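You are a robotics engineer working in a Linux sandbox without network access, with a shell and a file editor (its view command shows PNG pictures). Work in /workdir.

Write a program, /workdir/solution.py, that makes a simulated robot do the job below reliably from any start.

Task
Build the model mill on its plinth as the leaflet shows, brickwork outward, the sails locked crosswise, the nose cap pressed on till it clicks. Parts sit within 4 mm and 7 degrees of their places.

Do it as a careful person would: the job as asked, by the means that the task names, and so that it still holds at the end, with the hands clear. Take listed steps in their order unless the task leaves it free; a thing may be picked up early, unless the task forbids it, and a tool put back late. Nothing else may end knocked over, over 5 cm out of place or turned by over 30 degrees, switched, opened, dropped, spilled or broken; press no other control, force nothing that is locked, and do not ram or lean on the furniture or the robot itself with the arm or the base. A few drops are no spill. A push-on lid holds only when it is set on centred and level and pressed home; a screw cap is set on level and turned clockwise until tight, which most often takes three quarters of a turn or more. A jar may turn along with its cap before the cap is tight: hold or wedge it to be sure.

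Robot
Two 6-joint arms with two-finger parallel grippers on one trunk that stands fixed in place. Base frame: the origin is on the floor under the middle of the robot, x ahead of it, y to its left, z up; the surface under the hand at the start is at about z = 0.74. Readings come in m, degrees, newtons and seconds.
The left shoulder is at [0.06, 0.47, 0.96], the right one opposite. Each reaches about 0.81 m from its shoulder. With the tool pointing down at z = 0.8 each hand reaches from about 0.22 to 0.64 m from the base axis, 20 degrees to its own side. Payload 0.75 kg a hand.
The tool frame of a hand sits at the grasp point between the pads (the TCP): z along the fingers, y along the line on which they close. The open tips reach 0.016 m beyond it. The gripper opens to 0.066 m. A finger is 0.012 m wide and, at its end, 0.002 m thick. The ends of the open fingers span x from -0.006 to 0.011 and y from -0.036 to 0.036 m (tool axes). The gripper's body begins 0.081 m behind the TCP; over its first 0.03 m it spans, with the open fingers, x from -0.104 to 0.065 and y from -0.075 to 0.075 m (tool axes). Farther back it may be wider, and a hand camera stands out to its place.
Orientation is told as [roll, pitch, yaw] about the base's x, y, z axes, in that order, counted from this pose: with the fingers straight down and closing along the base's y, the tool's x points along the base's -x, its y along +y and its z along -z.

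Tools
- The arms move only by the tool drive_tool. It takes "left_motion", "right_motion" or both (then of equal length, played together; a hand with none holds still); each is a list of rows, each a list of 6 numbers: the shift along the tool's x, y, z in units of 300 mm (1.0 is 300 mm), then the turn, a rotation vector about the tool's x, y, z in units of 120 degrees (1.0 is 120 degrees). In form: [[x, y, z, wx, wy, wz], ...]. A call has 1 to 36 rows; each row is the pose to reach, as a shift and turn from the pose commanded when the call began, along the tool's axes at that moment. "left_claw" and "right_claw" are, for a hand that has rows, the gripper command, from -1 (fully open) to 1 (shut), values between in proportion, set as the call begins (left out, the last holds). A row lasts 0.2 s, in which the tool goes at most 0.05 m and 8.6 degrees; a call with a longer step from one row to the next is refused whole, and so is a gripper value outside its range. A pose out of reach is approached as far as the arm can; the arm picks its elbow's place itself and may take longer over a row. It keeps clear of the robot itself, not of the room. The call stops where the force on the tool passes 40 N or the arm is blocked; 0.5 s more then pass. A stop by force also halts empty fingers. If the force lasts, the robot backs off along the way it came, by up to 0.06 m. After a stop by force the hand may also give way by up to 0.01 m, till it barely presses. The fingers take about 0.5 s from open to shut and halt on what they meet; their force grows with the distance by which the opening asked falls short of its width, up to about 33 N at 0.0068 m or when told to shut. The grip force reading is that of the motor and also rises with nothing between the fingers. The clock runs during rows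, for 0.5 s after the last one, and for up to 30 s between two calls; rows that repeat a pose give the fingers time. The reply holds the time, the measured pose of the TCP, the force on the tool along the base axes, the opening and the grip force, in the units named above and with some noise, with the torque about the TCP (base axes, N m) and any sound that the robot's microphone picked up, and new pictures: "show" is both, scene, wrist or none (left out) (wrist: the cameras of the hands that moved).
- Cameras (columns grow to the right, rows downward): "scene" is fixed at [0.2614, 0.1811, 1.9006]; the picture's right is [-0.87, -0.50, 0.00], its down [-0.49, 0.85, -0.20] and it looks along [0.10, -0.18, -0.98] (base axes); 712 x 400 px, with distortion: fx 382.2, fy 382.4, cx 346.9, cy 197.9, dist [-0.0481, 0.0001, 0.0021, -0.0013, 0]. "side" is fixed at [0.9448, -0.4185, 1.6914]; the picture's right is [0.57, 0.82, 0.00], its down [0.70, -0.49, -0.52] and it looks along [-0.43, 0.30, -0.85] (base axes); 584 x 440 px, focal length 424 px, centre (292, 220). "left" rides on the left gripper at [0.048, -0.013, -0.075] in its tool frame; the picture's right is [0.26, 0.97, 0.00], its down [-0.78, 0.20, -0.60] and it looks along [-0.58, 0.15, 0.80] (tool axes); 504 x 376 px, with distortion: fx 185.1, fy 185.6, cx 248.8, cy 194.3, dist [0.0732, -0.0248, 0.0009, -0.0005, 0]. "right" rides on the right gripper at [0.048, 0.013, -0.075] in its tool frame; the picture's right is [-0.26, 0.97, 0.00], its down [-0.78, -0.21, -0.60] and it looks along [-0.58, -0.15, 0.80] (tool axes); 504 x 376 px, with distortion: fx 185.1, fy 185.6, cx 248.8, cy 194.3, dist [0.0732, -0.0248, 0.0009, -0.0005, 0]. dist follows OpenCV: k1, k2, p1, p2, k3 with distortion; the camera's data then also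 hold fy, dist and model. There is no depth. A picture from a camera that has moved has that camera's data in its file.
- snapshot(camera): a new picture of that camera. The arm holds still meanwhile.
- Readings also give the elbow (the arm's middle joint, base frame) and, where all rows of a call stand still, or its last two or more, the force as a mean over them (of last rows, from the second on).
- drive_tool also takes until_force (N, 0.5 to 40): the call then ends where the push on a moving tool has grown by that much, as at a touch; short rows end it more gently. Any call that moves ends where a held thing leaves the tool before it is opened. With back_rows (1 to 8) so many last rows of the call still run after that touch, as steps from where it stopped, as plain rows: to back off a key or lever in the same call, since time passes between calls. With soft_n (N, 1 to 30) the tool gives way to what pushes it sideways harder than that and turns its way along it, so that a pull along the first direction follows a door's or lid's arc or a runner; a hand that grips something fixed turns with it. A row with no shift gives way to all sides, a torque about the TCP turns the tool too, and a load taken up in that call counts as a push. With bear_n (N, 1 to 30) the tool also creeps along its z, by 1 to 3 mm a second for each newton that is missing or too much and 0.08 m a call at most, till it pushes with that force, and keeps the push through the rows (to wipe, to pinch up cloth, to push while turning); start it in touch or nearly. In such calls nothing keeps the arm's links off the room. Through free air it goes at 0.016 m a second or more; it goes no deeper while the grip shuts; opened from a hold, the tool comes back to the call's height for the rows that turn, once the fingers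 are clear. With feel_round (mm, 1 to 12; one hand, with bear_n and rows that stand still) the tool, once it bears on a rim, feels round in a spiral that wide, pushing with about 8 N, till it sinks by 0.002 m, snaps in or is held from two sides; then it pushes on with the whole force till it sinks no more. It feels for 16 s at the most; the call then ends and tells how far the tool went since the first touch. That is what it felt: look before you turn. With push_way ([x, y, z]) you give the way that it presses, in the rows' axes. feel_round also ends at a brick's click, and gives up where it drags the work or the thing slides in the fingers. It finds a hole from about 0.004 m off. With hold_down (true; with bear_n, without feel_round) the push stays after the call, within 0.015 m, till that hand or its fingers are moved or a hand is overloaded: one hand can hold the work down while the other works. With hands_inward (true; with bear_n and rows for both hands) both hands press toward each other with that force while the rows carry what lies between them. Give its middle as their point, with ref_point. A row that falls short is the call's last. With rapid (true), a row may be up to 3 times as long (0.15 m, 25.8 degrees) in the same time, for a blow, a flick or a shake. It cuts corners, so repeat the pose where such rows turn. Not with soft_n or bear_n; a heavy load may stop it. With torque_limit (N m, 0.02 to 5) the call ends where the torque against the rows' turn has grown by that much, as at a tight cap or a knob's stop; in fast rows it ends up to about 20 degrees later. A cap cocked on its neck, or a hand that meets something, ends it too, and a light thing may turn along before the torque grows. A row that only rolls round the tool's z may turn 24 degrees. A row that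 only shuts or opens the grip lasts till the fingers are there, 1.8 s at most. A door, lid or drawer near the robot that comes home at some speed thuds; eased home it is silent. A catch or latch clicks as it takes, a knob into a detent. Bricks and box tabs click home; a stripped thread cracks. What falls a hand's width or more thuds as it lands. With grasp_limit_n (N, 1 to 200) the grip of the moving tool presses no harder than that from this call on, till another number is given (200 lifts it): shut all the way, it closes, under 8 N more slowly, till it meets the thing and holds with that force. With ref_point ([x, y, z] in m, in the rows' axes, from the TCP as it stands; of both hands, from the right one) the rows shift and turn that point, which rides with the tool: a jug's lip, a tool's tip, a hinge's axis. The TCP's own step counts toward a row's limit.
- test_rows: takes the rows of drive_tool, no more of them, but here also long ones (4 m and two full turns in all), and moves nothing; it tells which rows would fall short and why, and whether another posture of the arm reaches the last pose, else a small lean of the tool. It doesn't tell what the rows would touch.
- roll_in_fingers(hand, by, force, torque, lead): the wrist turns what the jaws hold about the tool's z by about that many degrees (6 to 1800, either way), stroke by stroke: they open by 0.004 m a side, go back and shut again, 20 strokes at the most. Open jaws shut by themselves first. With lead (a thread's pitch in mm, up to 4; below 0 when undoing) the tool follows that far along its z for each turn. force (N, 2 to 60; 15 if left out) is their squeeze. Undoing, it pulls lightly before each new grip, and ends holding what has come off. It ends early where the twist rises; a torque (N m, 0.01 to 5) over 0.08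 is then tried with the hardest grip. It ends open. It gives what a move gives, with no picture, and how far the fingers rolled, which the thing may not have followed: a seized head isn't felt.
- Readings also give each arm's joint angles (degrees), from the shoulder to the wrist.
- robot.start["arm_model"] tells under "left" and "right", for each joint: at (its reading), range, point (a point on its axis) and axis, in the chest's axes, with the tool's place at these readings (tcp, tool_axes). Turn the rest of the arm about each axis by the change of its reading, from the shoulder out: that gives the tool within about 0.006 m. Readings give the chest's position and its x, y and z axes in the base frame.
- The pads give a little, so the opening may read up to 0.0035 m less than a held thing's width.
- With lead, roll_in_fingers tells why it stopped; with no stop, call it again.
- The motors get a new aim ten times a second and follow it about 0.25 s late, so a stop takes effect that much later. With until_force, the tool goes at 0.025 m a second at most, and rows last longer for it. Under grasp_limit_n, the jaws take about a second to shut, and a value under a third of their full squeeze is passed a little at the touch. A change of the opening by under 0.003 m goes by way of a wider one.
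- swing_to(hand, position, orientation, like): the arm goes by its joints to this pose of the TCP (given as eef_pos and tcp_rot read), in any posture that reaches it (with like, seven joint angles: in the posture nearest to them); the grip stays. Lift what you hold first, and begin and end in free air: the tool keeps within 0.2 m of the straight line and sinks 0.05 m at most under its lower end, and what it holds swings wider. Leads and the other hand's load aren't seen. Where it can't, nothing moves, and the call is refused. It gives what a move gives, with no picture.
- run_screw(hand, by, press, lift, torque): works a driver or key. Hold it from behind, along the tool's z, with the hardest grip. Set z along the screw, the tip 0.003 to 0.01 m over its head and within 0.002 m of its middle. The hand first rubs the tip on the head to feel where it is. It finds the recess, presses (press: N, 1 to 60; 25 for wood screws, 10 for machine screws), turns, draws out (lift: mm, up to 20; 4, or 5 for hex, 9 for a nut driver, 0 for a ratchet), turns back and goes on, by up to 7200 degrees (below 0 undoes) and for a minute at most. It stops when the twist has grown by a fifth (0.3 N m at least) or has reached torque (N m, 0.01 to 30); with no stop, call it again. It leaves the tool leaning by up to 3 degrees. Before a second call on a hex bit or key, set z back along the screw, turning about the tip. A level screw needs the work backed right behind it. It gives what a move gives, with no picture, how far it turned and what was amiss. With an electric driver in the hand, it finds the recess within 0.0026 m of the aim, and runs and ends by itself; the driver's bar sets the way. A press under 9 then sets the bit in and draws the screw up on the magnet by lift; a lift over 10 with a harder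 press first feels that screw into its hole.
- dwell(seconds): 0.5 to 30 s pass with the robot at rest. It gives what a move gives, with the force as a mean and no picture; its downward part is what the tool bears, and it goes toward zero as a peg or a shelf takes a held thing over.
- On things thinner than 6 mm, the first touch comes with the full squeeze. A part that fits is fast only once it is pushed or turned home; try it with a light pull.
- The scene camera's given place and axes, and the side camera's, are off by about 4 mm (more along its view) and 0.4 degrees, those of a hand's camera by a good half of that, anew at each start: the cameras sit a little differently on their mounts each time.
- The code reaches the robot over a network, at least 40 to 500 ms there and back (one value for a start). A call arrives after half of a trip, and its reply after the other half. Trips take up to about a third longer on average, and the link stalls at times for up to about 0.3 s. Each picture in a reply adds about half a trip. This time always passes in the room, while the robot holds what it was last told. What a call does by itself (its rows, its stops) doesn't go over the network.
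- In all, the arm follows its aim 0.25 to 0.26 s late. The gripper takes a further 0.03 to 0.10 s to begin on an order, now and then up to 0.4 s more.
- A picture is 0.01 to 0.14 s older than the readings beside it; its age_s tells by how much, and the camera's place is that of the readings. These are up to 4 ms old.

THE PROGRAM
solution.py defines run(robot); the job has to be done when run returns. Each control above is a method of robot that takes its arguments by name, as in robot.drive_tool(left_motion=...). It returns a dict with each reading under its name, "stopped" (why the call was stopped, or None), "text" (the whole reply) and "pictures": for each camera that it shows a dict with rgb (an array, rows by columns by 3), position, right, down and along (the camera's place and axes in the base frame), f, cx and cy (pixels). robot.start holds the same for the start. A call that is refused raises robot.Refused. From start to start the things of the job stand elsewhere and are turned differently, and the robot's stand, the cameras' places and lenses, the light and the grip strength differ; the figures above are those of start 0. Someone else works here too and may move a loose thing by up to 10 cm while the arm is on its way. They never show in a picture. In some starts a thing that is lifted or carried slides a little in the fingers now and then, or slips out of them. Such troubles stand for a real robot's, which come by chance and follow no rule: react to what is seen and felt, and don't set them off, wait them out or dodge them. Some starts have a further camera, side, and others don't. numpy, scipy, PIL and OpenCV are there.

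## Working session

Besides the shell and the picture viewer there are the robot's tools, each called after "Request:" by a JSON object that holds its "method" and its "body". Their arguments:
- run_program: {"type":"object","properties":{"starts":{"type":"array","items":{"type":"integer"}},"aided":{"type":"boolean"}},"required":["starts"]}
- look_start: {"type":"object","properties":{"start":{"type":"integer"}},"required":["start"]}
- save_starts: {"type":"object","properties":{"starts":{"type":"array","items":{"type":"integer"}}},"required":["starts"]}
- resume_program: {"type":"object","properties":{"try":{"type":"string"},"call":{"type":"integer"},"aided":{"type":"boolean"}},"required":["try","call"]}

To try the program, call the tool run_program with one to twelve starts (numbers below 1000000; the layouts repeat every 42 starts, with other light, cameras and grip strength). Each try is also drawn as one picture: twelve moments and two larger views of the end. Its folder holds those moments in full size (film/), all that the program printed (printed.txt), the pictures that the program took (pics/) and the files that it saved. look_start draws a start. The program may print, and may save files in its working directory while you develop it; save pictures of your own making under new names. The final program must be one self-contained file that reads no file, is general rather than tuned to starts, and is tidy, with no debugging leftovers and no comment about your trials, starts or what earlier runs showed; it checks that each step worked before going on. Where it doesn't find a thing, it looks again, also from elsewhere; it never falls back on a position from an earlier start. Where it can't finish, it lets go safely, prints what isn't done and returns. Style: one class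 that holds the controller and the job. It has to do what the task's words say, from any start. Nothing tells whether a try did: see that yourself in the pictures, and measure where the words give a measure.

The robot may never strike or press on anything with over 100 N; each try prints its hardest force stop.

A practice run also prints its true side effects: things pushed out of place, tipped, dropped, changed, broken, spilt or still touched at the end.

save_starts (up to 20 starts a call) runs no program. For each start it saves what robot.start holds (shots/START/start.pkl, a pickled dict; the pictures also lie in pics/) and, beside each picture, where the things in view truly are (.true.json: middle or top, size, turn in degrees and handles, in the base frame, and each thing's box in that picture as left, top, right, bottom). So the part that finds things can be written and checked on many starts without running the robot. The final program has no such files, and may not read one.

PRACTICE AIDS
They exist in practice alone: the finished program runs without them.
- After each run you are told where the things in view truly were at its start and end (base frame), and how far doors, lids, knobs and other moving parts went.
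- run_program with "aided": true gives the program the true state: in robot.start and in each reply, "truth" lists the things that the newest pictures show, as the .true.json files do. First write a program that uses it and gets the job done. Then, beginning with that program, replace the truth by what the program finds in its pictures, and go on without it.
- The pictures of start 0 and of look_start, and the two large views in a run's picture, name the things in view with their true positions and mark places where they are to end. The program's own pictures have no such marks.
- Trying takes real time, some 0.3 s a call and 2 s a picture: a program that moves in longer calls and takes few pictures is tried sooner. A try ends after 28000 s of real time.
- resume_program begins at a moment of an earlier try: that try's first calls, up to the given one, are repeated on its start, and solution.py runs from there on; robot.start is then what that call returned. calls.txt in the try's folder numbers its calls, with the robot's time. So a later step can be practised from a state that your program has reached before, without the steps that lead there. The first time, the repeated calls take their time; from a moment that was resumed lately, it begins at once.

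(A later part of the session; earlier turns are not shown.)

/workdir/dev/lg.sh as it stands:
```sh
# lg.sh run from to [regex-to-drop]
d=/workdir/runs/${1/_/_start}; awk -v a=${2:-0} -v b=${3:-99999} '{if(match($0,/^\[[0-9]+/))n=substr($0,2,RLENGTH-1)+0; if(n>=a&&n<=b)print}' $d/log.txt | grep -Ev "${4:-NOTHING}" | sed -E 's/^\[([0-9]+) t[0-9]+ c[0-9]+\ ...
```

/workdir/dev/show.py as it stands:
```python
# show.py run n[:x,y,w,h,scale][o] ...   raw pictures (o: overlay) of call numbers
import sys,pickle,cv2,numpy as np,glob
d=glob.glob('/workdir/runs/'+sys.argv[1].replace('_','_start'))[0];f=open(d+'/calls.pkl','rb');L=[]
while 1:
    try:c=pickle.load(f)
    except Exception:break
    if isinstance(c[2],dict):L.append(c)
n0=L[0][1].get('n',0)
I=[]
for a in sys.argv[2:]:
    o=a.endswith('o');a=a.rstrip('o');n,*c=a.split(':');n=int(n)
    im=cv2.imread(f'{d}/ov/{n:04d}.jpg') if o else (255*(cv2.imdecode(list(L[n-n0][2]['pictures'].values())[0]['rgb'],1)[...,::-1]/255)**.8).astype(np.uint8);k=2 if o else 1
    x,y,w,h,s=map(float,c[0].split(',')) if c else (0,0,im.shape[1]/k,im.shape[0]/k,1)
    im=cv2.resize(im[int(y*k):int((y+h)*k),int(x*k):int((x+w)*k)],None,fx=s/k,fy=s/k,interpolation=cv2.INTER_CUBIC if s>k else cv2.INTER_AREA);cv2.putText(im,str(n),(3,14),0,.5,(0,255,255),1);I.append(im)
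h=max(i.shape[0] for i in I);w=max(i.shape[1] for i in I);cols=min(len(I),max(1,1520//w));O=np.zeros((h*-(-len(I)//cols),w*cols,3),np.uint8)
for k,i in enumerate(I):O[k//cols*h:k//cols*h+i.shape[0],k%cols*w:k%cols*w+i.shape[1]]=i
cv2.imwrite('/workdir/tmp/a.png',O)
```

Request:
{"method": "run_program", "body": {"starts": [1,5,8,4,6,9,3,7,36,31]}}

```text
start 1: the program ran to its end; ended at 1130 s after 545 calls; force stops 0; side effects: none; picture: runs/020_start1/film.png
truly, at the start (base frame, m): door wall middle [0.32, 0.265, 0.782], turned -30.0 degrees; window wall middle [0.32, 0.165, 0.782], turned -30.0 degrees; window wall middle [0.32, 0.215, 0.782], turned -30.0 degrees; window wall middle [0.32, 0.315, 0.782], turned -30.0 degrees; doorstep block middle [0.285, 0.093, 0.763], turned 158.0 degrees; gallery deck middle [0.463, 0.304, 0.768], turned 58.0 degrees; gallery railing middle [0.33, -0.255, 0.768], turned 0.0 degrees; gallery railing middle [0.33, -0.3, 0.768], turned 0.0 degrees; gallery railing middle [0.33, -0.345, 0.768], turned 0.0 degrees; gallery railing middle [0.33, -0.39, 0.768], turned 0.0 degrees; wide storey middle [0.54, 0.16, 0.778], turned -90.0 degrees; medium storey middle [0.558, -0.225, 0.778], turned 11.0 degrees; narrow storey middle [0.403, 0.125, 0.778], turned 82.0 degrees; mill head middle [0.459, -0.15, 0.767], turned -90.0 degrees; mill roof middle [0.56, 0.06, 0.771], turned 0.0 degrees; mill fantail middle [0.56, -0.045, 0.775], turned -90.0 degrees
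truly, at the end (base frame, m): door wall middle [0.32, 0.265, 0.782], turned -30.0 degrees; window wall middle [0.32, 0.165, 0.782], turned -30.0 degrees; window wall middle [0.32, 0.215, 0.782], turned -30.0 degrees; window wall middle [0.32, 0.315, 0.782], turned -30.0 degrees; doorstep block middle [0.285, 0.093, 0.763], turned 158.0 degrees; gallery deck middle [0.437, -0.009, 0.823], turned -1.0 degrees; gallery railing middle [0.33, -0.255, 0.768], turned 0.0 degrees; gallery railing middle [0.33, -0.3, 0.768], turned 0.0 degrees; gallery railing middle [0.33, -0.345, 0.768], turned 0.0 degrees; gallery railing middle [0.33, -0.39, 0.768], turned 0.0 degrees; wide storey middle [0.437, -0.009, 0.849], turned -90.0 degrees; medium storey middle [0.437, -0.009, 0.886], turned 90.0 degrees; narrow storey middle [0.437, -0.009, 0.923], turned 91.0 degrees; mill head middle [0.431, -0.009, 0.949], turned -89.0 degrees; mill roof middle [0.437, -0.009, 0.973], turned 91.0 degrees; mill fantail middle [0.491, -0.008, 0.969], turned -179.0 degrees
Trying again, as the ring does not sit in its place.

start 5: the program ran to its end; ended at 1258 s after 750 calls; force stops 0; side effects: tm sails1 is still touched; picture: runs/020_start5/film.png
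truly, at the start (base frame, m): door wall middle [0.32, 0.265, 0.782], turned -30.0 degrees; window wall middle [0.32, 0.165, 0.782], turned -30.0 degrees; window wall middle [0.32, 0.215, 0.782], turned -30.0 degrees; window wall middle [0.32, 0.315, 0.782], turned -30.0 degrees; doorstep block middle [0.377, 0.442, 0.752], turned -31.0 degrees; gallery deck middle [0.542, 0.376, 0.768], turned -48.0 degrees; gallery railing middle [0.33, -0.255, 0.768], turned 0.0 degrees; gallery railing middle [0.33, -0.3, 0.768], turned 0.0 degrees; gallery railing middle [0.33, -0.345, 0.768], turned 0.0 degrees; gallery railing middle [0.33, -0.39, 0.768], turned 0.0 degrees; wide storey middle [0.552, 0.172, 0.778], turned -132.0 degrees; medium storey middle [0.281, -0.454, 0.773], turned 117.0 degrees; narrow storey middle [0.408, 0.18, 0.778], turned -157.0 degrees; mill head middle [0.459, -0.15, 0.767], turned -90.0 degrees; mill roof middle [0.56, 0.06, 0.771], turned 0.0 degrees; mill fantail middle [0.56, -0.045, 0.775], turned -90.0 degrees
truly, at the end (base frame, m): door wall middle [0.32, 0.265, 0.782], turned -30.0 degrees; window wall middle [0.32, 0.165, 0.782], turned -30.0 degrees; window wall middle [0.32, 0.215, 0.782], turned -30.0 degrees; window wall middle [0.32, 0.315, 0.782], turned -30.0 degrees; doorstep block middle [0.377, 0.442, 0.752], turned -31.0 degrees; gallery deck middle [0.417, -0.006, 0.823], turned 178.0 degrees; gallery railing middle [0.33, -0.255, 0.768], turned 0.0 degrees; gallery railing middle [0.33, -0.3, 0.768], turned 0.0 degrees; gallery railing middle [0.33, -0.345, 0.768], turned 0.0 degrees; gallery railing middle [0.33, -0.39, 0.768], turned 0.0 degrees; wide storey middle [0.417, -0.006, 0.849], turned 178.0 degrees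; medium storey middle [0.417, -0.006, 0.886], turned -2.0 degrees; narrow storey middle [0.417, -0.007, 0.923], turned -2.0 degrees; mill head middle [0.411, -0.007, 0.949], turned -92.0 degrees; mill roof middle [0.418, -0.007, 0.973], turned 88.0 degrees; mill fantail middle [0.471, -0.008, 0.969], turned 178.0 degrees
Trying again, as the light sail does not sit in its place.
Trying again, as the light sail does not go in.
Trying again, as the light sail does not go in.

start 8: the program ran to its end; ended at 917 s after 624 calls; force stops 0; side effects: tm sails1 is still touched; picture: runs/020_start8/film.png
truly, at the start (base frame, m): door wall middle [0.32, 0.265, 0.782], turned -30.0 degrees; window wall middle [0.32, 0.165, 0.782], turned -30.0 degrees; window wall middle [0.32, 0.215, 0.782], turned -30.0 degrees; window wall middle [0.32, 0.315, 0.782], turned -30.0 degrees; doorstep block middle [0.387, 0.442, 0.754], turned -12.0 degrees; gallery deck middle [0.548, 0.372, 0.768], turned 93.0 degrees; gallery railing middle [0.33, -0.255, 0.768], turned 0.0 degrees; gallery railing middle [0.33, -0.3, 0.768], turned 0.0 degrees; gallery railing middle [0.33, -0.345, 0.768], turned 0.0 degrees; gallery railing middle [0.33, -0.39, 0.768], turned 0.0 degrees; wide storey middle [0.499, 0.237, 0.778], turned -4.0 degrees; medium storey middle [0.284, -0.078, 0.778], turned -1.0 degrees; narrow storey middle [0.397, 0.353, 0.778], turned -63.0 degrees; mill head middle [0.459, -0.15, 0.767], turned -90.0 degrees; mill roof middle [0.327, -0.162, 0.77], turned -45.0 degrees; mill fantail middle [0.56, -0.045, 0.775], turned -90.0 degrees
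truly, at the end (base frame, m): door wall middle [0.32, 0.265, 0.782], turned -30.0 degrees; window wall middle [0.32, 0.165, 0.782], turned -30.0 degrees; window wall middle [0.32, 0.215, 0.782], turned -30.0 degrees; window wall middle [0.32, 0.315, 0.782], turned -30.0 degrees; doorstep block middle [0.387, 0.442, 0.754], turned -12.0 degrees; gallery deck middle [0.428, -0.006, 0.823], turned 90.0 degrees; gallery railing middle [0.33, -0.255, 0.768], turned 0.0 degrees; gallery railing middle [0.33, -0.3, 0.768], turned 0.0 degrees; gallery railing middle [0.33, -0.345, 0.768], turned 0.0 degrees; gallery railing middle [0.33, -0.39, 0.768], turned 0.0 degrees; wide storey middle [0.428, -0.006, 0.849], turned -88.0 degrees; medium storey middle [0.428, -0.006, 0.886], turned -177.0 degrees; narrow storey middle [0.428, -0.006, 0.923], turned -178.0 degrees; mill head middle [0.421, -0.006, 0.949], turned -90.0 degrees; mill roof middle [0.427, -0.005, 0.973], turned -90.0 degrees; mill fantail middle [0.481, -0.005, 0.969], turned -180.0 degrees
Trying again, as the ring does not sit in its place.
Trying again, as the light sail does not sit in its place.
Trying again, as the right arm has no free way.
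Trying again, as the light sail does not go in.

start 4: the program ran to its end; ended at 1142 s after 755 calls; force stops 1, the hardest at 60 N; side effects: none; picture: runs/020_start4/film.png
truly, at the start (base frame, m): door wall middle [0.37, 0.365, 0.782], turned -30.0 degrees; window wall middle [0.37, 0.265, 0.782], turned -30.0 degrees; window wall middle [0.37, 0.315, 0.782], turned -30.0 degrees; window wall middle [0.37, 0.415, 0.782], turned -30.0 degrees; doorstep block middle [0.394, 0.574, 0.752], turned -90.0 degrees; gallery deck middle [0.568, 0.471, 0.768], turned -165.0 degrees; gallery railing middle [0.38, -0.155, 0.768], turned 0.0 degrees; gallery railing middle [0.38, -0.2, 0.768], turned 0.0 degrees; gallery railing middle [0.38, -0.245, 0.768], turned 0.0 degrees; gallery railing middle [0.38, -0.29, 0.768], turned 0.0 degrees; wide storey middle [0.59, 0.26, 0.778], turned -90.0 degrees; medium storey middle [0.357, -0.088, 0.778], turned -176.0 degrees; narrow storey middle [0.456, 0.26, 0.778], turned 116.0 degrees; mill head middle [0.509, -0.05, 0.767], turned -90.0 degrees; mill roof middle [0.61, 0.16, 0.771], turned 0.0 degrees; mill fantail middle [0.61, 0.055, 0.775], turned -90.0 degrees
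truly, at the end (base frame, m): door wall middle [0.37, 0.365, 0.782], turned -30.0 degrees; window wall middle [0.37, 0.265, 0.782], turned -30.0 degrees; window wall middle [0.37, 0.315, 0.782], turned -30.0 degrees; window wall middle [0.37, 0.415, 0.782], turned -30.0 degrees; doorstep block middle [0.394, 0.574, 0.752], turned -90.0 degrees; gallery deck middle [0.496, 0.094, 0.823], turned -87.0 degrees; gallery railing middle [0.38, -0.155, 0.768], turned 0.0 degrees; gallery railing middle [0.38, -0.2, 0.768], turned 0.0 degrees; gallery railing middle [0.38, -0.245, 0.768], turned 0.0 degrees; gallery railing middle [0.38, -0.29, 0.768], turned 0.0 degrees; wide storey middle [0.496, 0.094, 0.849], turned 93.0 degrees; medium storey middle [0.496, 0.094, 0.886], turned -88.0 degrees; narrow storey middle [0.496, 0.093, 0.923], turned 3.0 degrees; mill head middle [0.49, 0.093, 0.949], turned -87.0 degrees; mill roof middle [0.496, 0.093, 0.973], turned 93.0 degrees; mill fantail middle [0.55, 0.096, 0.97], turned 3.0 degrees
Trying again, as the left arm was stopped: stopped in row 7 (left hand): the force on the tool passed its limit at 60 N (the readings are from after the stop); the commanded pose is now the measured one.
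Trying again, as the ring does not sit in its place.

start 6: the program ran to its end; ended at 427 s after 234 calls; force stops 0; side effects: none; picture: runs/020_start6/film.png
truly, at the start (base frame, m): door wall middle [0.37, 0.315, 0.782], turned -30.0 degrees; window wall middle [0.37, 0.215, 0.782], turned -30.0 degrees; window wall middle [0.37, 0.265, 0.782], turned -30.0 degrees; window wall middle [0.37, 0.365, 0.782], turned -30.0 degrees; doorstep block middle [0.416, 0.152, 0.763], turned 155.0 degrees; gallery deck middle [0.557, 0.45, 0.768], turned 32.0 degrees; gallery railing middle [0.38, -0.205, 0.768], turned 0.0 degrees; gallery railing middle [0.38, -0.25, 0.768], turned 0.0 degrees; gallery railing middle [0.38, -0.295, 0.768], turned 0.0 degrees; gallery railing middle [0.38, -0.34, 0.768], turned 0.0 degrees; wide storey middle [0.469, 0.308, 0.778], turned 90.0 degrees; medium storey middle [0.35, -0.086, 0.778], turned 87.0 degrees; narrow storey middle [0.452, 0.23, 0.778], turned -19.0 degrees; mill head middle [0.509, -0.1, 0.767], turned -90.0 degrees; mill roof middle [0.622, 0.199, 0.77], turned -6.0 degrees; mill fantail middle [0.61, 0.005, 0.775], turned -90.0 degrees
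truly, at the end (base frame, m): door wall middle [0.37, 0.315, 0.782], turned -30.0 degrees; window wall middle [0.37, 0.215, 0.782], turned -30.0 degrees; window wall middle [0.37, 0.265, 0.782], turned -30.0 degrees; window wall middle [0.37, 0.365, 0.782], turned -30.0 degrees; doorstep block middle [0.416, 0.152, 0.763], turned 155.0 degrees; gallery deck middle [0.485, 0.047, 0.823], turned 90.0 degrees; gallery railing middle [0.38, -0.205, 0.768], turned 0.0 degrees; gallery railing middle [0.38, -0.25, 0.768], turned 0.0 degrees; gallery railing middle [0.38, -0.295, 0.768], turned 0.0 degrees; gallery railing middle [0.38, -0.34, 0.768], turned 0.0 degrees; wide storey middle [0.485, 0.047, 0.849], turned 180.0 degrees; medium storey middle [0.485, 0.048, 0.886], turned -180.0 degrees; narrow storey middle [0.484, 0.048, 0.923], turned 90.0 degrees; mill head middle [0.478, 0.048, 0.949], turned -90.0 degrees; mill roof middle [0.622, 0.199, 0.77], turned -6.0 degrees; mill fantail middle [0.61, 0.005, 0.775], turned -91.0 degrees
Trying again, as the fantail sticks in its holder.
Trying again, as the fantail sticks in its holder.
Trying again, as the fantail sticks in its holder.

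start 9: the program ran to its end; ended at 1118 s after 757 calls; force stops 0; side effects: none; picture: runs/020_start9/film.png
truly, at the start (base frame, m): door wall middle [0.32, 0.265, 0.782], turned -30.0 degrees; window wall middle [0.32, 0.165, 0.782], turned -30.0 degrees; window wall middle [0.32, 0.215, 0.782], turned -30.0 degrees; window wall middle [0.32, 0.315, 0.782], turned -30.0 degrees; doorstep block middle [0.393, 0.355, 0.763], turned -13.0 degrees; gallery deck middle [0.561, 0.372, 0.768], turned 84.0 degrees; gallery railing middle [0.33, -0.255, 0.768], turned 0.0 degrees; gallery railing middle [0.33, -0.3, 0.768], turned 0.0 degrees; gallery railing middle [0.33, -0.345, 0.768], turned 0.0 degrees; gallery railing middle [0.33, -0.39, 0.768], turned 0.0 degrees; wide storey middle [0.536, 0.134, 0.778], turned -166.0 degrees; medium storey middle [0.319, -0.123, 0.778], turned -173.0 degrees; narrow storey middle [0.447, 0.184, 0.778], turned -112.0 degrees; mill head middle [0.459, -0.15, 0.767], turned -90.0 degrees; mill roof middle [0.56, 0.06, 0.771], turned 0.0 degrees; mill fantail middle [0.56, -0.045, 0.775], turned -90.0 degrees
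truly, at the end (base frame, m): door wall middle [0.396, -0.005, 0.786], turned -90.0 degrees; window wall middle [0.435, -0.045, 0.787], turned 0.0 degrees; window wall middle [0.435, 0.034, 0.786], turned -180.0 degrees; window wall middle [0.475, -0.005, 0.787], turned 90.0 degrees; doorstep block middle [0.377, -0.005, 0.768], turned -90.0 degrees; gallery deck middle [0.436, -0.005, 0.826], turned 92.0 degrees; gallery railing middle [0.434, 0.053, 0.833], turned 2.0 degrees; gallery railing middle [0.377, -0.007, 0.833], turned 92.0 degrees; gallery railing middle [0.438, -0.065, 0.833], turned 2.0 degrees; gallery railing middle [0.495, -0.004, 0.833], turned -88.0 degrees; wide storey middle [0.536, 0.134, 0.778], turned -166.0 degrees; medium storey middle [0.319, -0.123, 0.778], turned -173.0 degrees; narrow storey middle [0.447, 0.184, 0.778], turned -112.0 degrees; mill head middle [0.459, -0.15, 0.767], turned -90.0 degrees; mill roof middle [0.56, 0.06, 0.771], turned 0.0 degrees; mill fantail middle [0.56, -0.045, 0.775], turned -90.0 degrees

start 3: the program ran to its end; ended at 1261 s after 650 calls; force stops 0; side effects: none; picture: runs/020_start3/film.png
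truly, at the start (base frame, m): door wall middle [0.37, 0.315, 0.782], turned -30.0 degrees; window wall middle [0.37, 0.215, 0.782], turned -30.0 degrees; window wall middle [0.37, 0.265, 0.782], turned -30.0 degrees; window wall middle [0.37, 0.365, 0.782], turned -30.0 degrees; doorstep block middle [0.445, 0.328, 0.763], turned 10.0 degrees; gallery deck middle [0.396, 0.524, 0.758], turned 8.0 degrees; gallery railing middle [0.38, -0.205, 0.768], turned 0.0 degrees; gallery railing middle [0.38, -0.25, 0.768], turned 0.0 degrees; gallery railing middle [0.38, -0.295, 0.768], turned 0.0 degrees; gallery railing middle [0.38, -0.34, 0.768], turned 0.0 degrees; wide storey middle [0.669, 0.323, 0.774], turned -72.0 degrees; medium storey middle [0.35, -0.096, 0.778], turned 61.0 degrees; narrow storey middle [0.472, 0.237, 0.778], turned -70.0 degrees; mill head middle [0.509, -0.1, 0.767], turned -90.0 degrees; mill roof middle [0.347, 0.067, 0.77], turned 19.0 degrees; mill fantail middle [0.61, 0.005, 0.775], turned -90.0 degrees
truly, at the end (base frame, m): door wall middle [0.446, 0.045, 0.786], turned -90.0 degrees; window wall middle [0.524, 0.045, 0.786], turned 91.0 degrees; window wall middle [0.485, 0.084, 0.786], turned -180.0 degrees; window wall middle [0.485, 0.006, 0.787], turned 0.0 degrees; doorstep block middle [0.427, 0.045, 0.768], turned -90.0 degrees; gallery deck middle [0.485, 0.044, 0.826], turned 90.0 degrees; gallery railing middle [0.38, -0.205, 0.768], turned 0.0 degrees; gallery railing middle [0.544, 0.044, 0.833], turned -90.0 degrees; gallery railing middle [0.484, -0.014, 0.833], turned 180.0 degrees; gallery railing middle [0.485, 0.103, 0.833], turned 0.0 degrees; wide storey middle [0.67, 0.323, 0.774], turned -72.0 degrees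; medium storey middle [0.35, -0.096, 0.778], turned 61.0 degrees; narrow storey middle [0.472, 0.237, 0.778], turned -70.0 degrees; mill head middle [0.509, -0.1, 0.767], turned -90.0 degrees; mill roof middle [0.347, 0.067, 0.77], turned 19.0 degrees; mill fantail middle [0.61, 0.005, 0.775], turned -90.0 degrees

start 7: the program ran to its end; ended at 1188 s after 772 calls; force stops 0; side effects: none; picture: runs/020_start7/film.png
truly, at the start (base frame, m): door wall middle [0.42, 0.265, 0.782], turned -30.0 degrees; window wall middle [0.42, 0.165, 0.782], turned -30.0 degrees; window wall middle [0.42, 0.215, 0.782], turned -30.0 degrees; window wall middle [0.42, 0.315, 0.782], turned -30.0 degrees; doorstep block middle [0.4, 0.446, 0.754], turned 15.0 degrees; gallery deck middle [0.675, 0.331, 0.768], turned 142.0 degrees; gallery railing middle [0.43, -0.255, 0.768], turned 0.0 degrees; gallery railing middle [0.43, -0.3, 0.768], turned 0.0 degrees; gallery railing middle [0.43, -0.345, 0.768], turned 0.0 degrees; gallery railing middle [0.43, -0.39, 0.768], turned 0.0 degrees; wide storey middle [0.624, 0.188, 0.778], turned 159.0 degrees; medium storey middle [0.356, -0.211, 0.778], turned -171.0 degrees; narrow storey middle [0.494, 0.24, 0.778], turned -103.0 degrees; mill head middle [0.559, -0.15, 0.767], turned -90.0 degrees; mill roof middle [0.518, 0.139, 0.77], turned 81.0 degrees; mill fantail middle [0.66, -0.045, 0.775], turned -90.0 degrees
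truly, at the end (base frame, m): door wall middle [0.496, -0.005, 0.786], turned -90.0 degrees; window wall middle [0.535, -0.045, 0.787], turned 0.0 degrees; window wall middle [0.535, 0.034, 0.786], turned -180.0 degrees; window wall middle [0.574, -0.005, 0.787], turned 90.0 degrees; doorstep block middle [0.477, -0.006, 0.768], turned -90.0 degrees; gallery deck middle [0.536, -0.007, 0.826], turned 89.0 degrees; gallery railing middle [0.43, -0.255, 0.768], turned 0.0 degrees; gallery railing middle [0.595, -0.008, 0.833], turned 89.0 degrees; gallery railing middle [0.43, -0.345, 0.768], turned 0.0 degrees; gallery railing middle [0.43, -0.39, 0.768], turned 0.0 degrees; wide storey middle [0.624, 0.188, 0.778], turned 159.0 degrees; medium storey middle [0.356, -0.211, 0.778], turned -171.0 degrees; narrow storey middle [0.494, 0.24, 0.778], turned -103.0 degrees; mill head middle [0.558, -0.15, 0.767], turned -90.0 degrees; mill roof middle [0.518, 0.139, 0.77], turned 81.0 degrees; mill fantail middle [0.66, -0.045, 0.775], turned -90.0 degrees
Trying again, as the right window wall does not go in.
Trying again, as the door wall does not sit in its place.

start 36: the program ran to its end; ended at 1329 s after 754 calls; force stops 0; side effects: tm rail1 is still touched; picture: runs/020_start36/film.png
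truly, at the start (base frame, m): door wall middle [0.37, 0.315, 0.782], turned -30.0 degrees; window wall middle [0.37, 0.215, 0.782], turned -30.0 degrees; window wall middle [0.37, 0.265, 0.782], turned -30.0 degrees; window wall middle [0.37, 0.365, 0.782], turned -30.0 degrees; doorstep block middle [0.288, 0.443, 0.754], turned -60.0 degrees; gallery deck middle [0.452, 0.504, 0.763], turned 109.0 degrees; gallery railing middle [0.38, -0.205, 0.768], turned 0.0 degrees; gallery railing middle [0.38, -0.25, 0.768], turned 0.0 degrees; gallery railing middle [0.38, -0.295, 0.768], turned 0.0 degrees; gallery railing middle [0.38, -0.34, 0.768], turned 0.0 degrees; wide storey middle [0.59, 0.21, 0.778], turned -90.0 degrees; medium storey middle [0.36, -0.077, 0.778], turned -141.0 degrees; narrow storey middle [0.489, 0.17, 0.778], turned 69.0 degrees; mill head middle [0.509, -0.1, 0.767], turned -90.0 degrees; mill roof middle [0.613, 0.061, 0.77], turned 67.0 degrees; mill fantail middle [0.61, 0.005, 0.775], turned -90.0 degrees
truly, at the end (base frame, m): door wall middle [0.446, 0.045, 0.786], turned -90.0 degrees; window wall middle [0.485, 0.006, 0.787], turned 0.0 degrees; window wall middle [0.485, 0.085, 0.786], turned -180.0 degrees; window wall middle [0.524, 0.045, 0.787], turned 90.0 degrees; doorstep block middle [0.427, 0.046, 0.768], turned -90.0 degrees; gallery deck middle [0.485, 0.045, 0.826], turned 1.0 degrees; gallery railing middle [0.38, -0.205, 0.768], turned 0.0 degrees; gallery railing middle [0.484, -0.015, 0.861], turned 177.0 degrees; gallery railing middle [0.484, 0.104, 0.833], turned 1.0 degrees; gallery railing middle [0.544, 0.047, 0.833], turned -88.0 degrees; wide storey middle [0.59, 0.21, 0.778], turned -90.0 degrees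; medium storey middle [0.36, -0.077, 0.778], turned -141.0 degrees; narrow storey middle [0.489, 0.17, 0.778], turned 69.0 degrees; mill head middle [0.509, -0.1, 0.767], turned -90.0 degrees; mill roof middle [0.613, 0.061, 0.77], turned 67.0 degrees; mill fantail middle [0.61, 0.005, 0.775], turned -90.0 degrees
Trying again, as the doorstep is not where it was seen.
Trying again, as the right railing does not go in.

start 31: the program ran to its end; ended at 1378 s after 929 calls; force stops 0; side effects: tm rail1 is still touched; picture: runs/020_start31/film.png
truly, at the start (base frame, m): door wall middle [0.37, 0.265, 0.782], turned -30.0 degrees; window wall middle [0.37, 0.165, 0.782], turned -30.0 degrees; window wall middle [0.37, 0.215, 0.782], turned -30.0 degrees; window wall middle [0.37, 0.315, 0.782], turned -30.0 degrees; doorstep block middle [0.276, 0.163, 0.751], turned 129.0 degrees; gallery deck middle [0.592, 0.355, 0.768], turned -133.0 degrees; gallery railing middle [0.38, -0.255, 0.768], turned 0.0 degrees; gallery railing middle [0.38, -0.3, 0.768], turned 0.0 degrees; gallery railing middle [0.38, -0.345, 0.768], turned 0.0 degrees; gallery railing middle [0.38, -0.39, 0.768], turned 0.0 degrees; wide storey middle [0.613, 0.19, 0.778], turned 166.0 degrees; medium storey middle [0.329, -0.176, 0.778], turned 93.0 degrees; narrow storey middle [0.488, 0.131, 0.778], turned -116.0 degrees; mill head middle [0.509, -0.15, 0.767], turned -90.0 degrees; mill roof middle [0.61, 0.06, 0.771], turned 0.0 degrees; mill fantail middle [0.61, -0.045, 0.775], turned -90.0 degrees
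truly, at the end (base frame, m): door wall middle [0.446, -0.005, 0.787], turned -90.0 degrees; window wall middle [0.524, -0.005, 0.786], turned 90.0 degrees; window wall middle [0.485, 0.034, 0.786], turned 180.0 degrees; doorstep block middle [0.427, -0.005, 0.768], turned -90.0 degrees; gallery deck middle [0.484, -0.004, 0.826], turned -180.0 degrees; gallery railing middle [0.543, -0.004, 0.833], turned -90.0 degrees; gallery railing middle [0.486, 0.057, 0.86], turned 179.0 degrees; gallery railing middle [0.38, -0.345, 0.768], turned 0.0 degrees; gallery railing middle [0.38, -0.39, 0.768], turned 0.0 degrees; wide storey middle [0.613, 0.19, 0.778], turned 166.0 degrees; medium storey middle [0.329, -0.176, 0.778], turned 93.0 degrees; narrow storey middle [0.555, 0.125, 0.778], turned -111.0 degrees; mill head middle [0.508, -0.15, 0.767], turned -90.0 degrees; mill roof middle [0.61, 0.06, 0.771], turned 0.0 degrees; mill fantail middle [0.61, -0.045, 0.775], turned -90.0 degrees; thrust bead middle [0.327, 0.006, 0.757], turned 0.0 degrees
Trying again, as the left railing does not go in.
Trying again, as the left railing does not go in.
Trying again, as the left railing does not go in.
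```

```bash
cd /workdir; grep -h TRIAL runs/020_start*/log.txt | awk '{k=$5" "$6; n[k]++; if($8>3.5)s[k]++; if($7>2.2)f[k]++; N[$5]++; if($8>3.5)S[$5]++} END{for(k in n)print k, f[k]+0"/"s[k]+0"/"n[k]; for(k in N)print k, "ALL",S[k]"/"N[k]}' | sort | paste - - - -; for s in 9 3 7 36 31; do echo -n "$s: "; grep -E "TRIAL| fit " runs/020_start$s/log.txt | awk '{if($4=="fit")printf "\n  %s %s: ",$5,substr($6,1,4); else printf "%s%.0f/%.0f ",$5,$7,$8}' | tr '\n' ' '; echo; done; grep -hE "squeeze|brace|SOUND" runs/020_start{1,4}/log.txt | sed -E 's/ t[0-9]+ c[0-9]+//; s/-0\.0/0/g; s/([ [-])0\./\1./g'
```

```text
A ALL 23/34	A doorstep 2/2/2	A railing 11/10/18	A wall 9/11/14
B ALL 13/33	B doorstep 4/3/4	B railing 6/4/17	B wall 3/6/12
C ALL 15/34	C doorstep 3/3/3	C railing 7/3/18	C wall 5/9/13
E ALL 15/35	E doorstep 3/2/3	E railing 8/5/18	E wall 7/8/14
F ALL 18/35	F doorstep 3/3/3	F railing 9/8/19	F wall 2/7/13
9:    back wind: A4/6 B-1/-1 C2/4    right wind: E2/0 F0/0 A0/0    door wall: B2/8 C4/8 E2/4    left wind: F2/8 A1/3 B1/6    doorstep left: C4/4 E4/5 F3/5    deck left:    back rail: A4/6 B3/0 C4/0 E1/5 F5/8 A5/5    left rail: B2/-0 C2/-0 E3/-0 F1/1 A3/2 B4/7    right rail: C2/0 E4/0 F4/5 A3/5 B0/0 C2/5    front rail: E1/1 F4/6 A4/6 B-4/-4 C-1/-1 E-0/-0 
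3:    back wind: F2/8 A4/7 B2/6    right wind: C2/5 E4/-0 F2/5    door wall: A-0/-0 B-0/-0 C4/5    left wind: E4/5 F2/5 A3/4    doorstep left: B5/6 C3/4 E4/6    deck left:    back rail: F5/8 A4/5 B4/0 C4/6 E5/7 F5/1    left rail: A5/6 B2/5 C-1/-1 E5/7 F-1/-1 A4/6    right rail: B-1/-1 C3/6 E4/6 F3/7 A2/6 B1/1 
7:    back wind: E1/8 F2/5 A4/6    right wind: B0/0 C-0/-0 E-0/-0    right wind: F2/3 A3/4 B2/6    door wall: C2/4 E1/7 F2/7    door wall: A2/5 B2/7 C3/9    left wind: E2/4 F3/1 A3/6    doorstep left: B4/0 C4/6 E5/1    deck left:    back rail: F0/0 A-1/-1 B-0/-0 C3/0 E-1/-1 F-0/-0 
36:    back wind: C1/4 E3/3 F2/4    right wind: A4/6 B4/3 C3/6    door wall: E5/9 F4/1 A2/4    left wind: B1/6 C4/-2 E3/4    doorstep left: F4/7 A4/7 B3/4    deck left:    back rail: C2/1 E-0/-0 F4/4 A4/0 B1/2 C1/1    left rail: E4/4 F4/7 A2/6 B4/5 C-1/-1 E4/1    right rail: F0/0 A0/0 B5/1 C-0/-0 E0/0 F0/0 
31:    back wind: C0/0 E1/5 F2/0    right wind: A6/6 B3/1 C1/2    door wall: E2/1 F2/-0 A2/5    left wind: B4/3 C2/7 E0/0    doorstep left: F4/4 A4/5 B5/4    deck left:    back rail: C2/-0 E5/1 F4/7 A4/4 B2/7 C3/0    left rail: E-0/-0 F-0/-0 A0/0 B-0/-0 C-1/-1 E-0/-0    left rail: F-0/-0 A2/1 B0/0 C-0/-0 E0/0 F-0/-0    left rail: A0/0 B-1/-1 C-0/-0 E-0/-0 F-0/-0 A-0/-0 
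[740]  braced gap 46.9 [35.4 61.4 43.7 108.8 47.1 -18.5]
[741]   squeeze 2 [1.4 -1.4 1.2 -.2 .0 .3] brace [-.1 .2 .3] F [-4.0 2.1 -1.2] [-5.1 -5.9 -.4]
[742]   squeeze 4 [1.5 -1.4 .8 0 .2 .4] brace [-.6 .5 1.4] F [-7.6 2.9 -.8] [1.2 -2.4 -.4]
[743]   squeeze 6 [1.9 -.3 -.6 .2 .2 .5] brace [-1.2 1.0 2.9] F [-9.9 3.0 .0] [8.1 -1.0 -1.0]
[744]   squeeze 8 [1.7 -.2 -.8 .2 .3 .6] brace [-2.1 1.2 3.3] F [-12.5 1.2 -.6] [.7 -6.2 1.0]
[745]   squeeze 11 [2.0 .8 -1.1 .5 .2 .6] brace [-3.0 1.8 4.2] F [-15.1 .3 -.1] [14.8 -.1 -1.3]
   SOUND 746 heard: snap
[746]   squeeze 14 [3.7 6.8 -7.1 1.4 -.1 .5] brace [-13.0 8.8 3.2] F [-17.2 -.5 1.3] [7.6 -8.5 -1.4]
```

```bash
cd /workdir; grep -E " fit .*rail|took" runs/020_start31/log.txt | tail -7 | cut -c1-100; n=$(grep -E "fit left rail" runs/020_start31/log.txt | head -1 | sed -E 's/\[([0-9]+).*/\1/'); bash dev/lg.sh 020_31 $n $((n+42)) TRIAL | cut -c1-110
```

```text
[427 t655 c61]  took gap 23.1 23.1 [0.6 -0.2 -0.5 0.1 0.1 0.0]
[459 t705 c65]  took gap 3.2 3.1 [-1.3 0.2 0.4 -0.1 -0.2 -0.7]
[459 t705 c65]  fit back railing right [34.4 57.5 47.2 43.3 54.9 -75.6]
[573 t868 c78]  took gap 3.2 3.2 [1.1 1.1 -1.0 1.2 0.5 -0.3]
[573 t868 c78]  fit left railing right [65.8 58.9 45.5 -48.9 61.2 -96.3]
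[691 t1047 c92]  fit left railing right [66.6 62.9 40.3 -51.7 64.2 -95.1]
[804 t1203 c105]  fit left railing right [66.5 60.5 44.7 -52.2 61.5 -93.8]
573 look r backrail:.58
573 took gap 3.2 3.2 [1.1 1.1 -1 1.2 .5 -.3]
573 fit left railing right [65.8 58.9 45.5 -48.9 61.2 -96.3]
579 look l deck:.83 backrail:.72
580 look r deck:.71 backrail:.74
582 look r deck:.76 backrail:.78
583 look l deck:.80 backrail:.68
585 lined [-1 -.2 9.9 -3 3 -.1]
587 look l deck:.69 backrail:.75
587 saw [1.6 .5 9 -3.4 2.8 -.6] read [2.5 .8 9.3] base [-.9 -.2 .1 0 0 1]
589 look r deck:.77 backrail:.78
590 look l deck:.77 backrail:.73
592 lined [-1.2 -.1 12.5 -.1 3 .1]
594 look l deck:.71 backrail:.74
594 saw [4.4 -2.1 9.5 -.7 3.1 -.5] read [4.2 -1.8 10] base [-1.3 -.2 .3 -.1 .2 1.4]
597 look r deck:.77 backrail:.77
598 look l deck:.75 backrail:.72
601 lined [.5 -.5 12.5 -.1 0 0]
603 look l deck:.71 backrail:.74
603 saw [1.6 -4.9 8.5 -.5 -.4 .6] read [.1 -5 9] base [-.9 .1 .1 -.2 0 1.2]
605 look r deck:.76 backrail:.78
606 look l deck:.76 backrail:.74
608 lined [-.6 -.2 12.5 -2.9 2.9 .1]
610 look l deck:.71 backrail:.72
610 saw [2.6 1.4 9.2 -3.5 3.2 .4] read [1.4 1.6 9.9] base [-1.1 .2 .1 .1 -.1 .7]
612 look r deck:.76 backrail:.80
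613 look l deck:.79 backrail:.71
```

```bash
cd /workdir; python3 dev/show.py 020_31 602:130,40,250,180,2o 603:130,40,250,180,2o 597:130,40,250,180,2o 603:130,40,250,180,2 597:130,40,250,180,2 2>/dev/null || python3 dev/show.py 020_31 603:130,20,250,180,3o 597:130,20,250,180,3o 603:130,20,250,180,3 597:130,20,250,180,3; bash dev/lg.sh 020_31 613 930 'look|TRIAL|lined' | awk '{print $3,$4,$5,$8}' | tr -d '[]' | tr '\n' ';'; echo; n=$(grep -E "fit right rail" runs/020_start36/log.txt | head -1 | sed -E 's/\[([0-9]+).*/\1/'); bash dev/lg.sh 020_36 $n 930 'look|TRIAL|lined' | awk '{print $1,$3,$4,$5,$8}' | tr -d '[]' | tr '\n' ';'
```

```text
1.3 -.8 9.6 .5;3.7 -.3 9.4 .3;1.1 -1.8 9.5 .9;1.7 1.1 9.2 -.6;1.8 0 9.7 -.1;2.3 .3 9.7 .2;.6 -1.3 9.6 .7;1.2 -.1 9.6 .1;4.3 -2.7 9.1 0;1.6 .4 9.3 .1;the left railing go;left railing  ;left railing right 40.3;3.1 -3 9.3 .2;.8 2.4 7.5 -.6;-1.6 -1.6 8.1 -.4;1.4 3 8.6 -.8;1.9 -1.4 9.5 .6;3.2 .6 8.5 .8;2.3 -2.9 9.4 0;1.1 -.6 9.1 .3;.4 1.9 9.5 -.2;1.7 .3 9.3 0;1.1 .9 9 .3;1.1 2.7 8.3 -1.1;3 -1.1 9.3 .9;1.7 -1.4 9.4 -.3;1.5 1.5 9 -.4;the left railing go;left railing  ;left railing right 44.7;-1.7 3.7 7.3 .4;.4 -.4 9.6 .5;-.2 -.4 9.5 -.7;1.9 1.6 9.1 -1;3.5 -2.3 9.2 -.3;1.7 -.8 9.2 -.1;1.9 1.8 9.4 0;3.9 .8 9.2 .7;1.6 1.1 9.4 .1;1.5 -1.2 9.4 .9;1.9 .1 9.8 0;1.2 .8 9.3 -.7;1.5 .8 9.2 0;2 3 9.5 -.2;the left railing go;7 back railing ;
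618 gap 3.3 3.3 -.6;618 right railing right 55.8;634 -.6 0 9 -.5;643 3.4 2 7.9 -.6;654 -.8 -2.8 4 .1;656 2.2 .6 7.7 -.1;666 1.6 1.3 9.5 .1;672 -1.2 .7 8.9 -.8;682 .7 1.2 8.9 .5;692 -1.6 .1 8.9 -.2;699 -.5 .1 8.9 -.7;708 0 -.5 9.1 .7;717 .1 -.5 8.8 .2;726 .5 .2 9.1 -.9;736 0 -.1 8.9 -.6;744 0 -.6 8.9 -.7;753 1.2 -.3 8.9 .4;753 the right railing go;754 8 left railing ;
```

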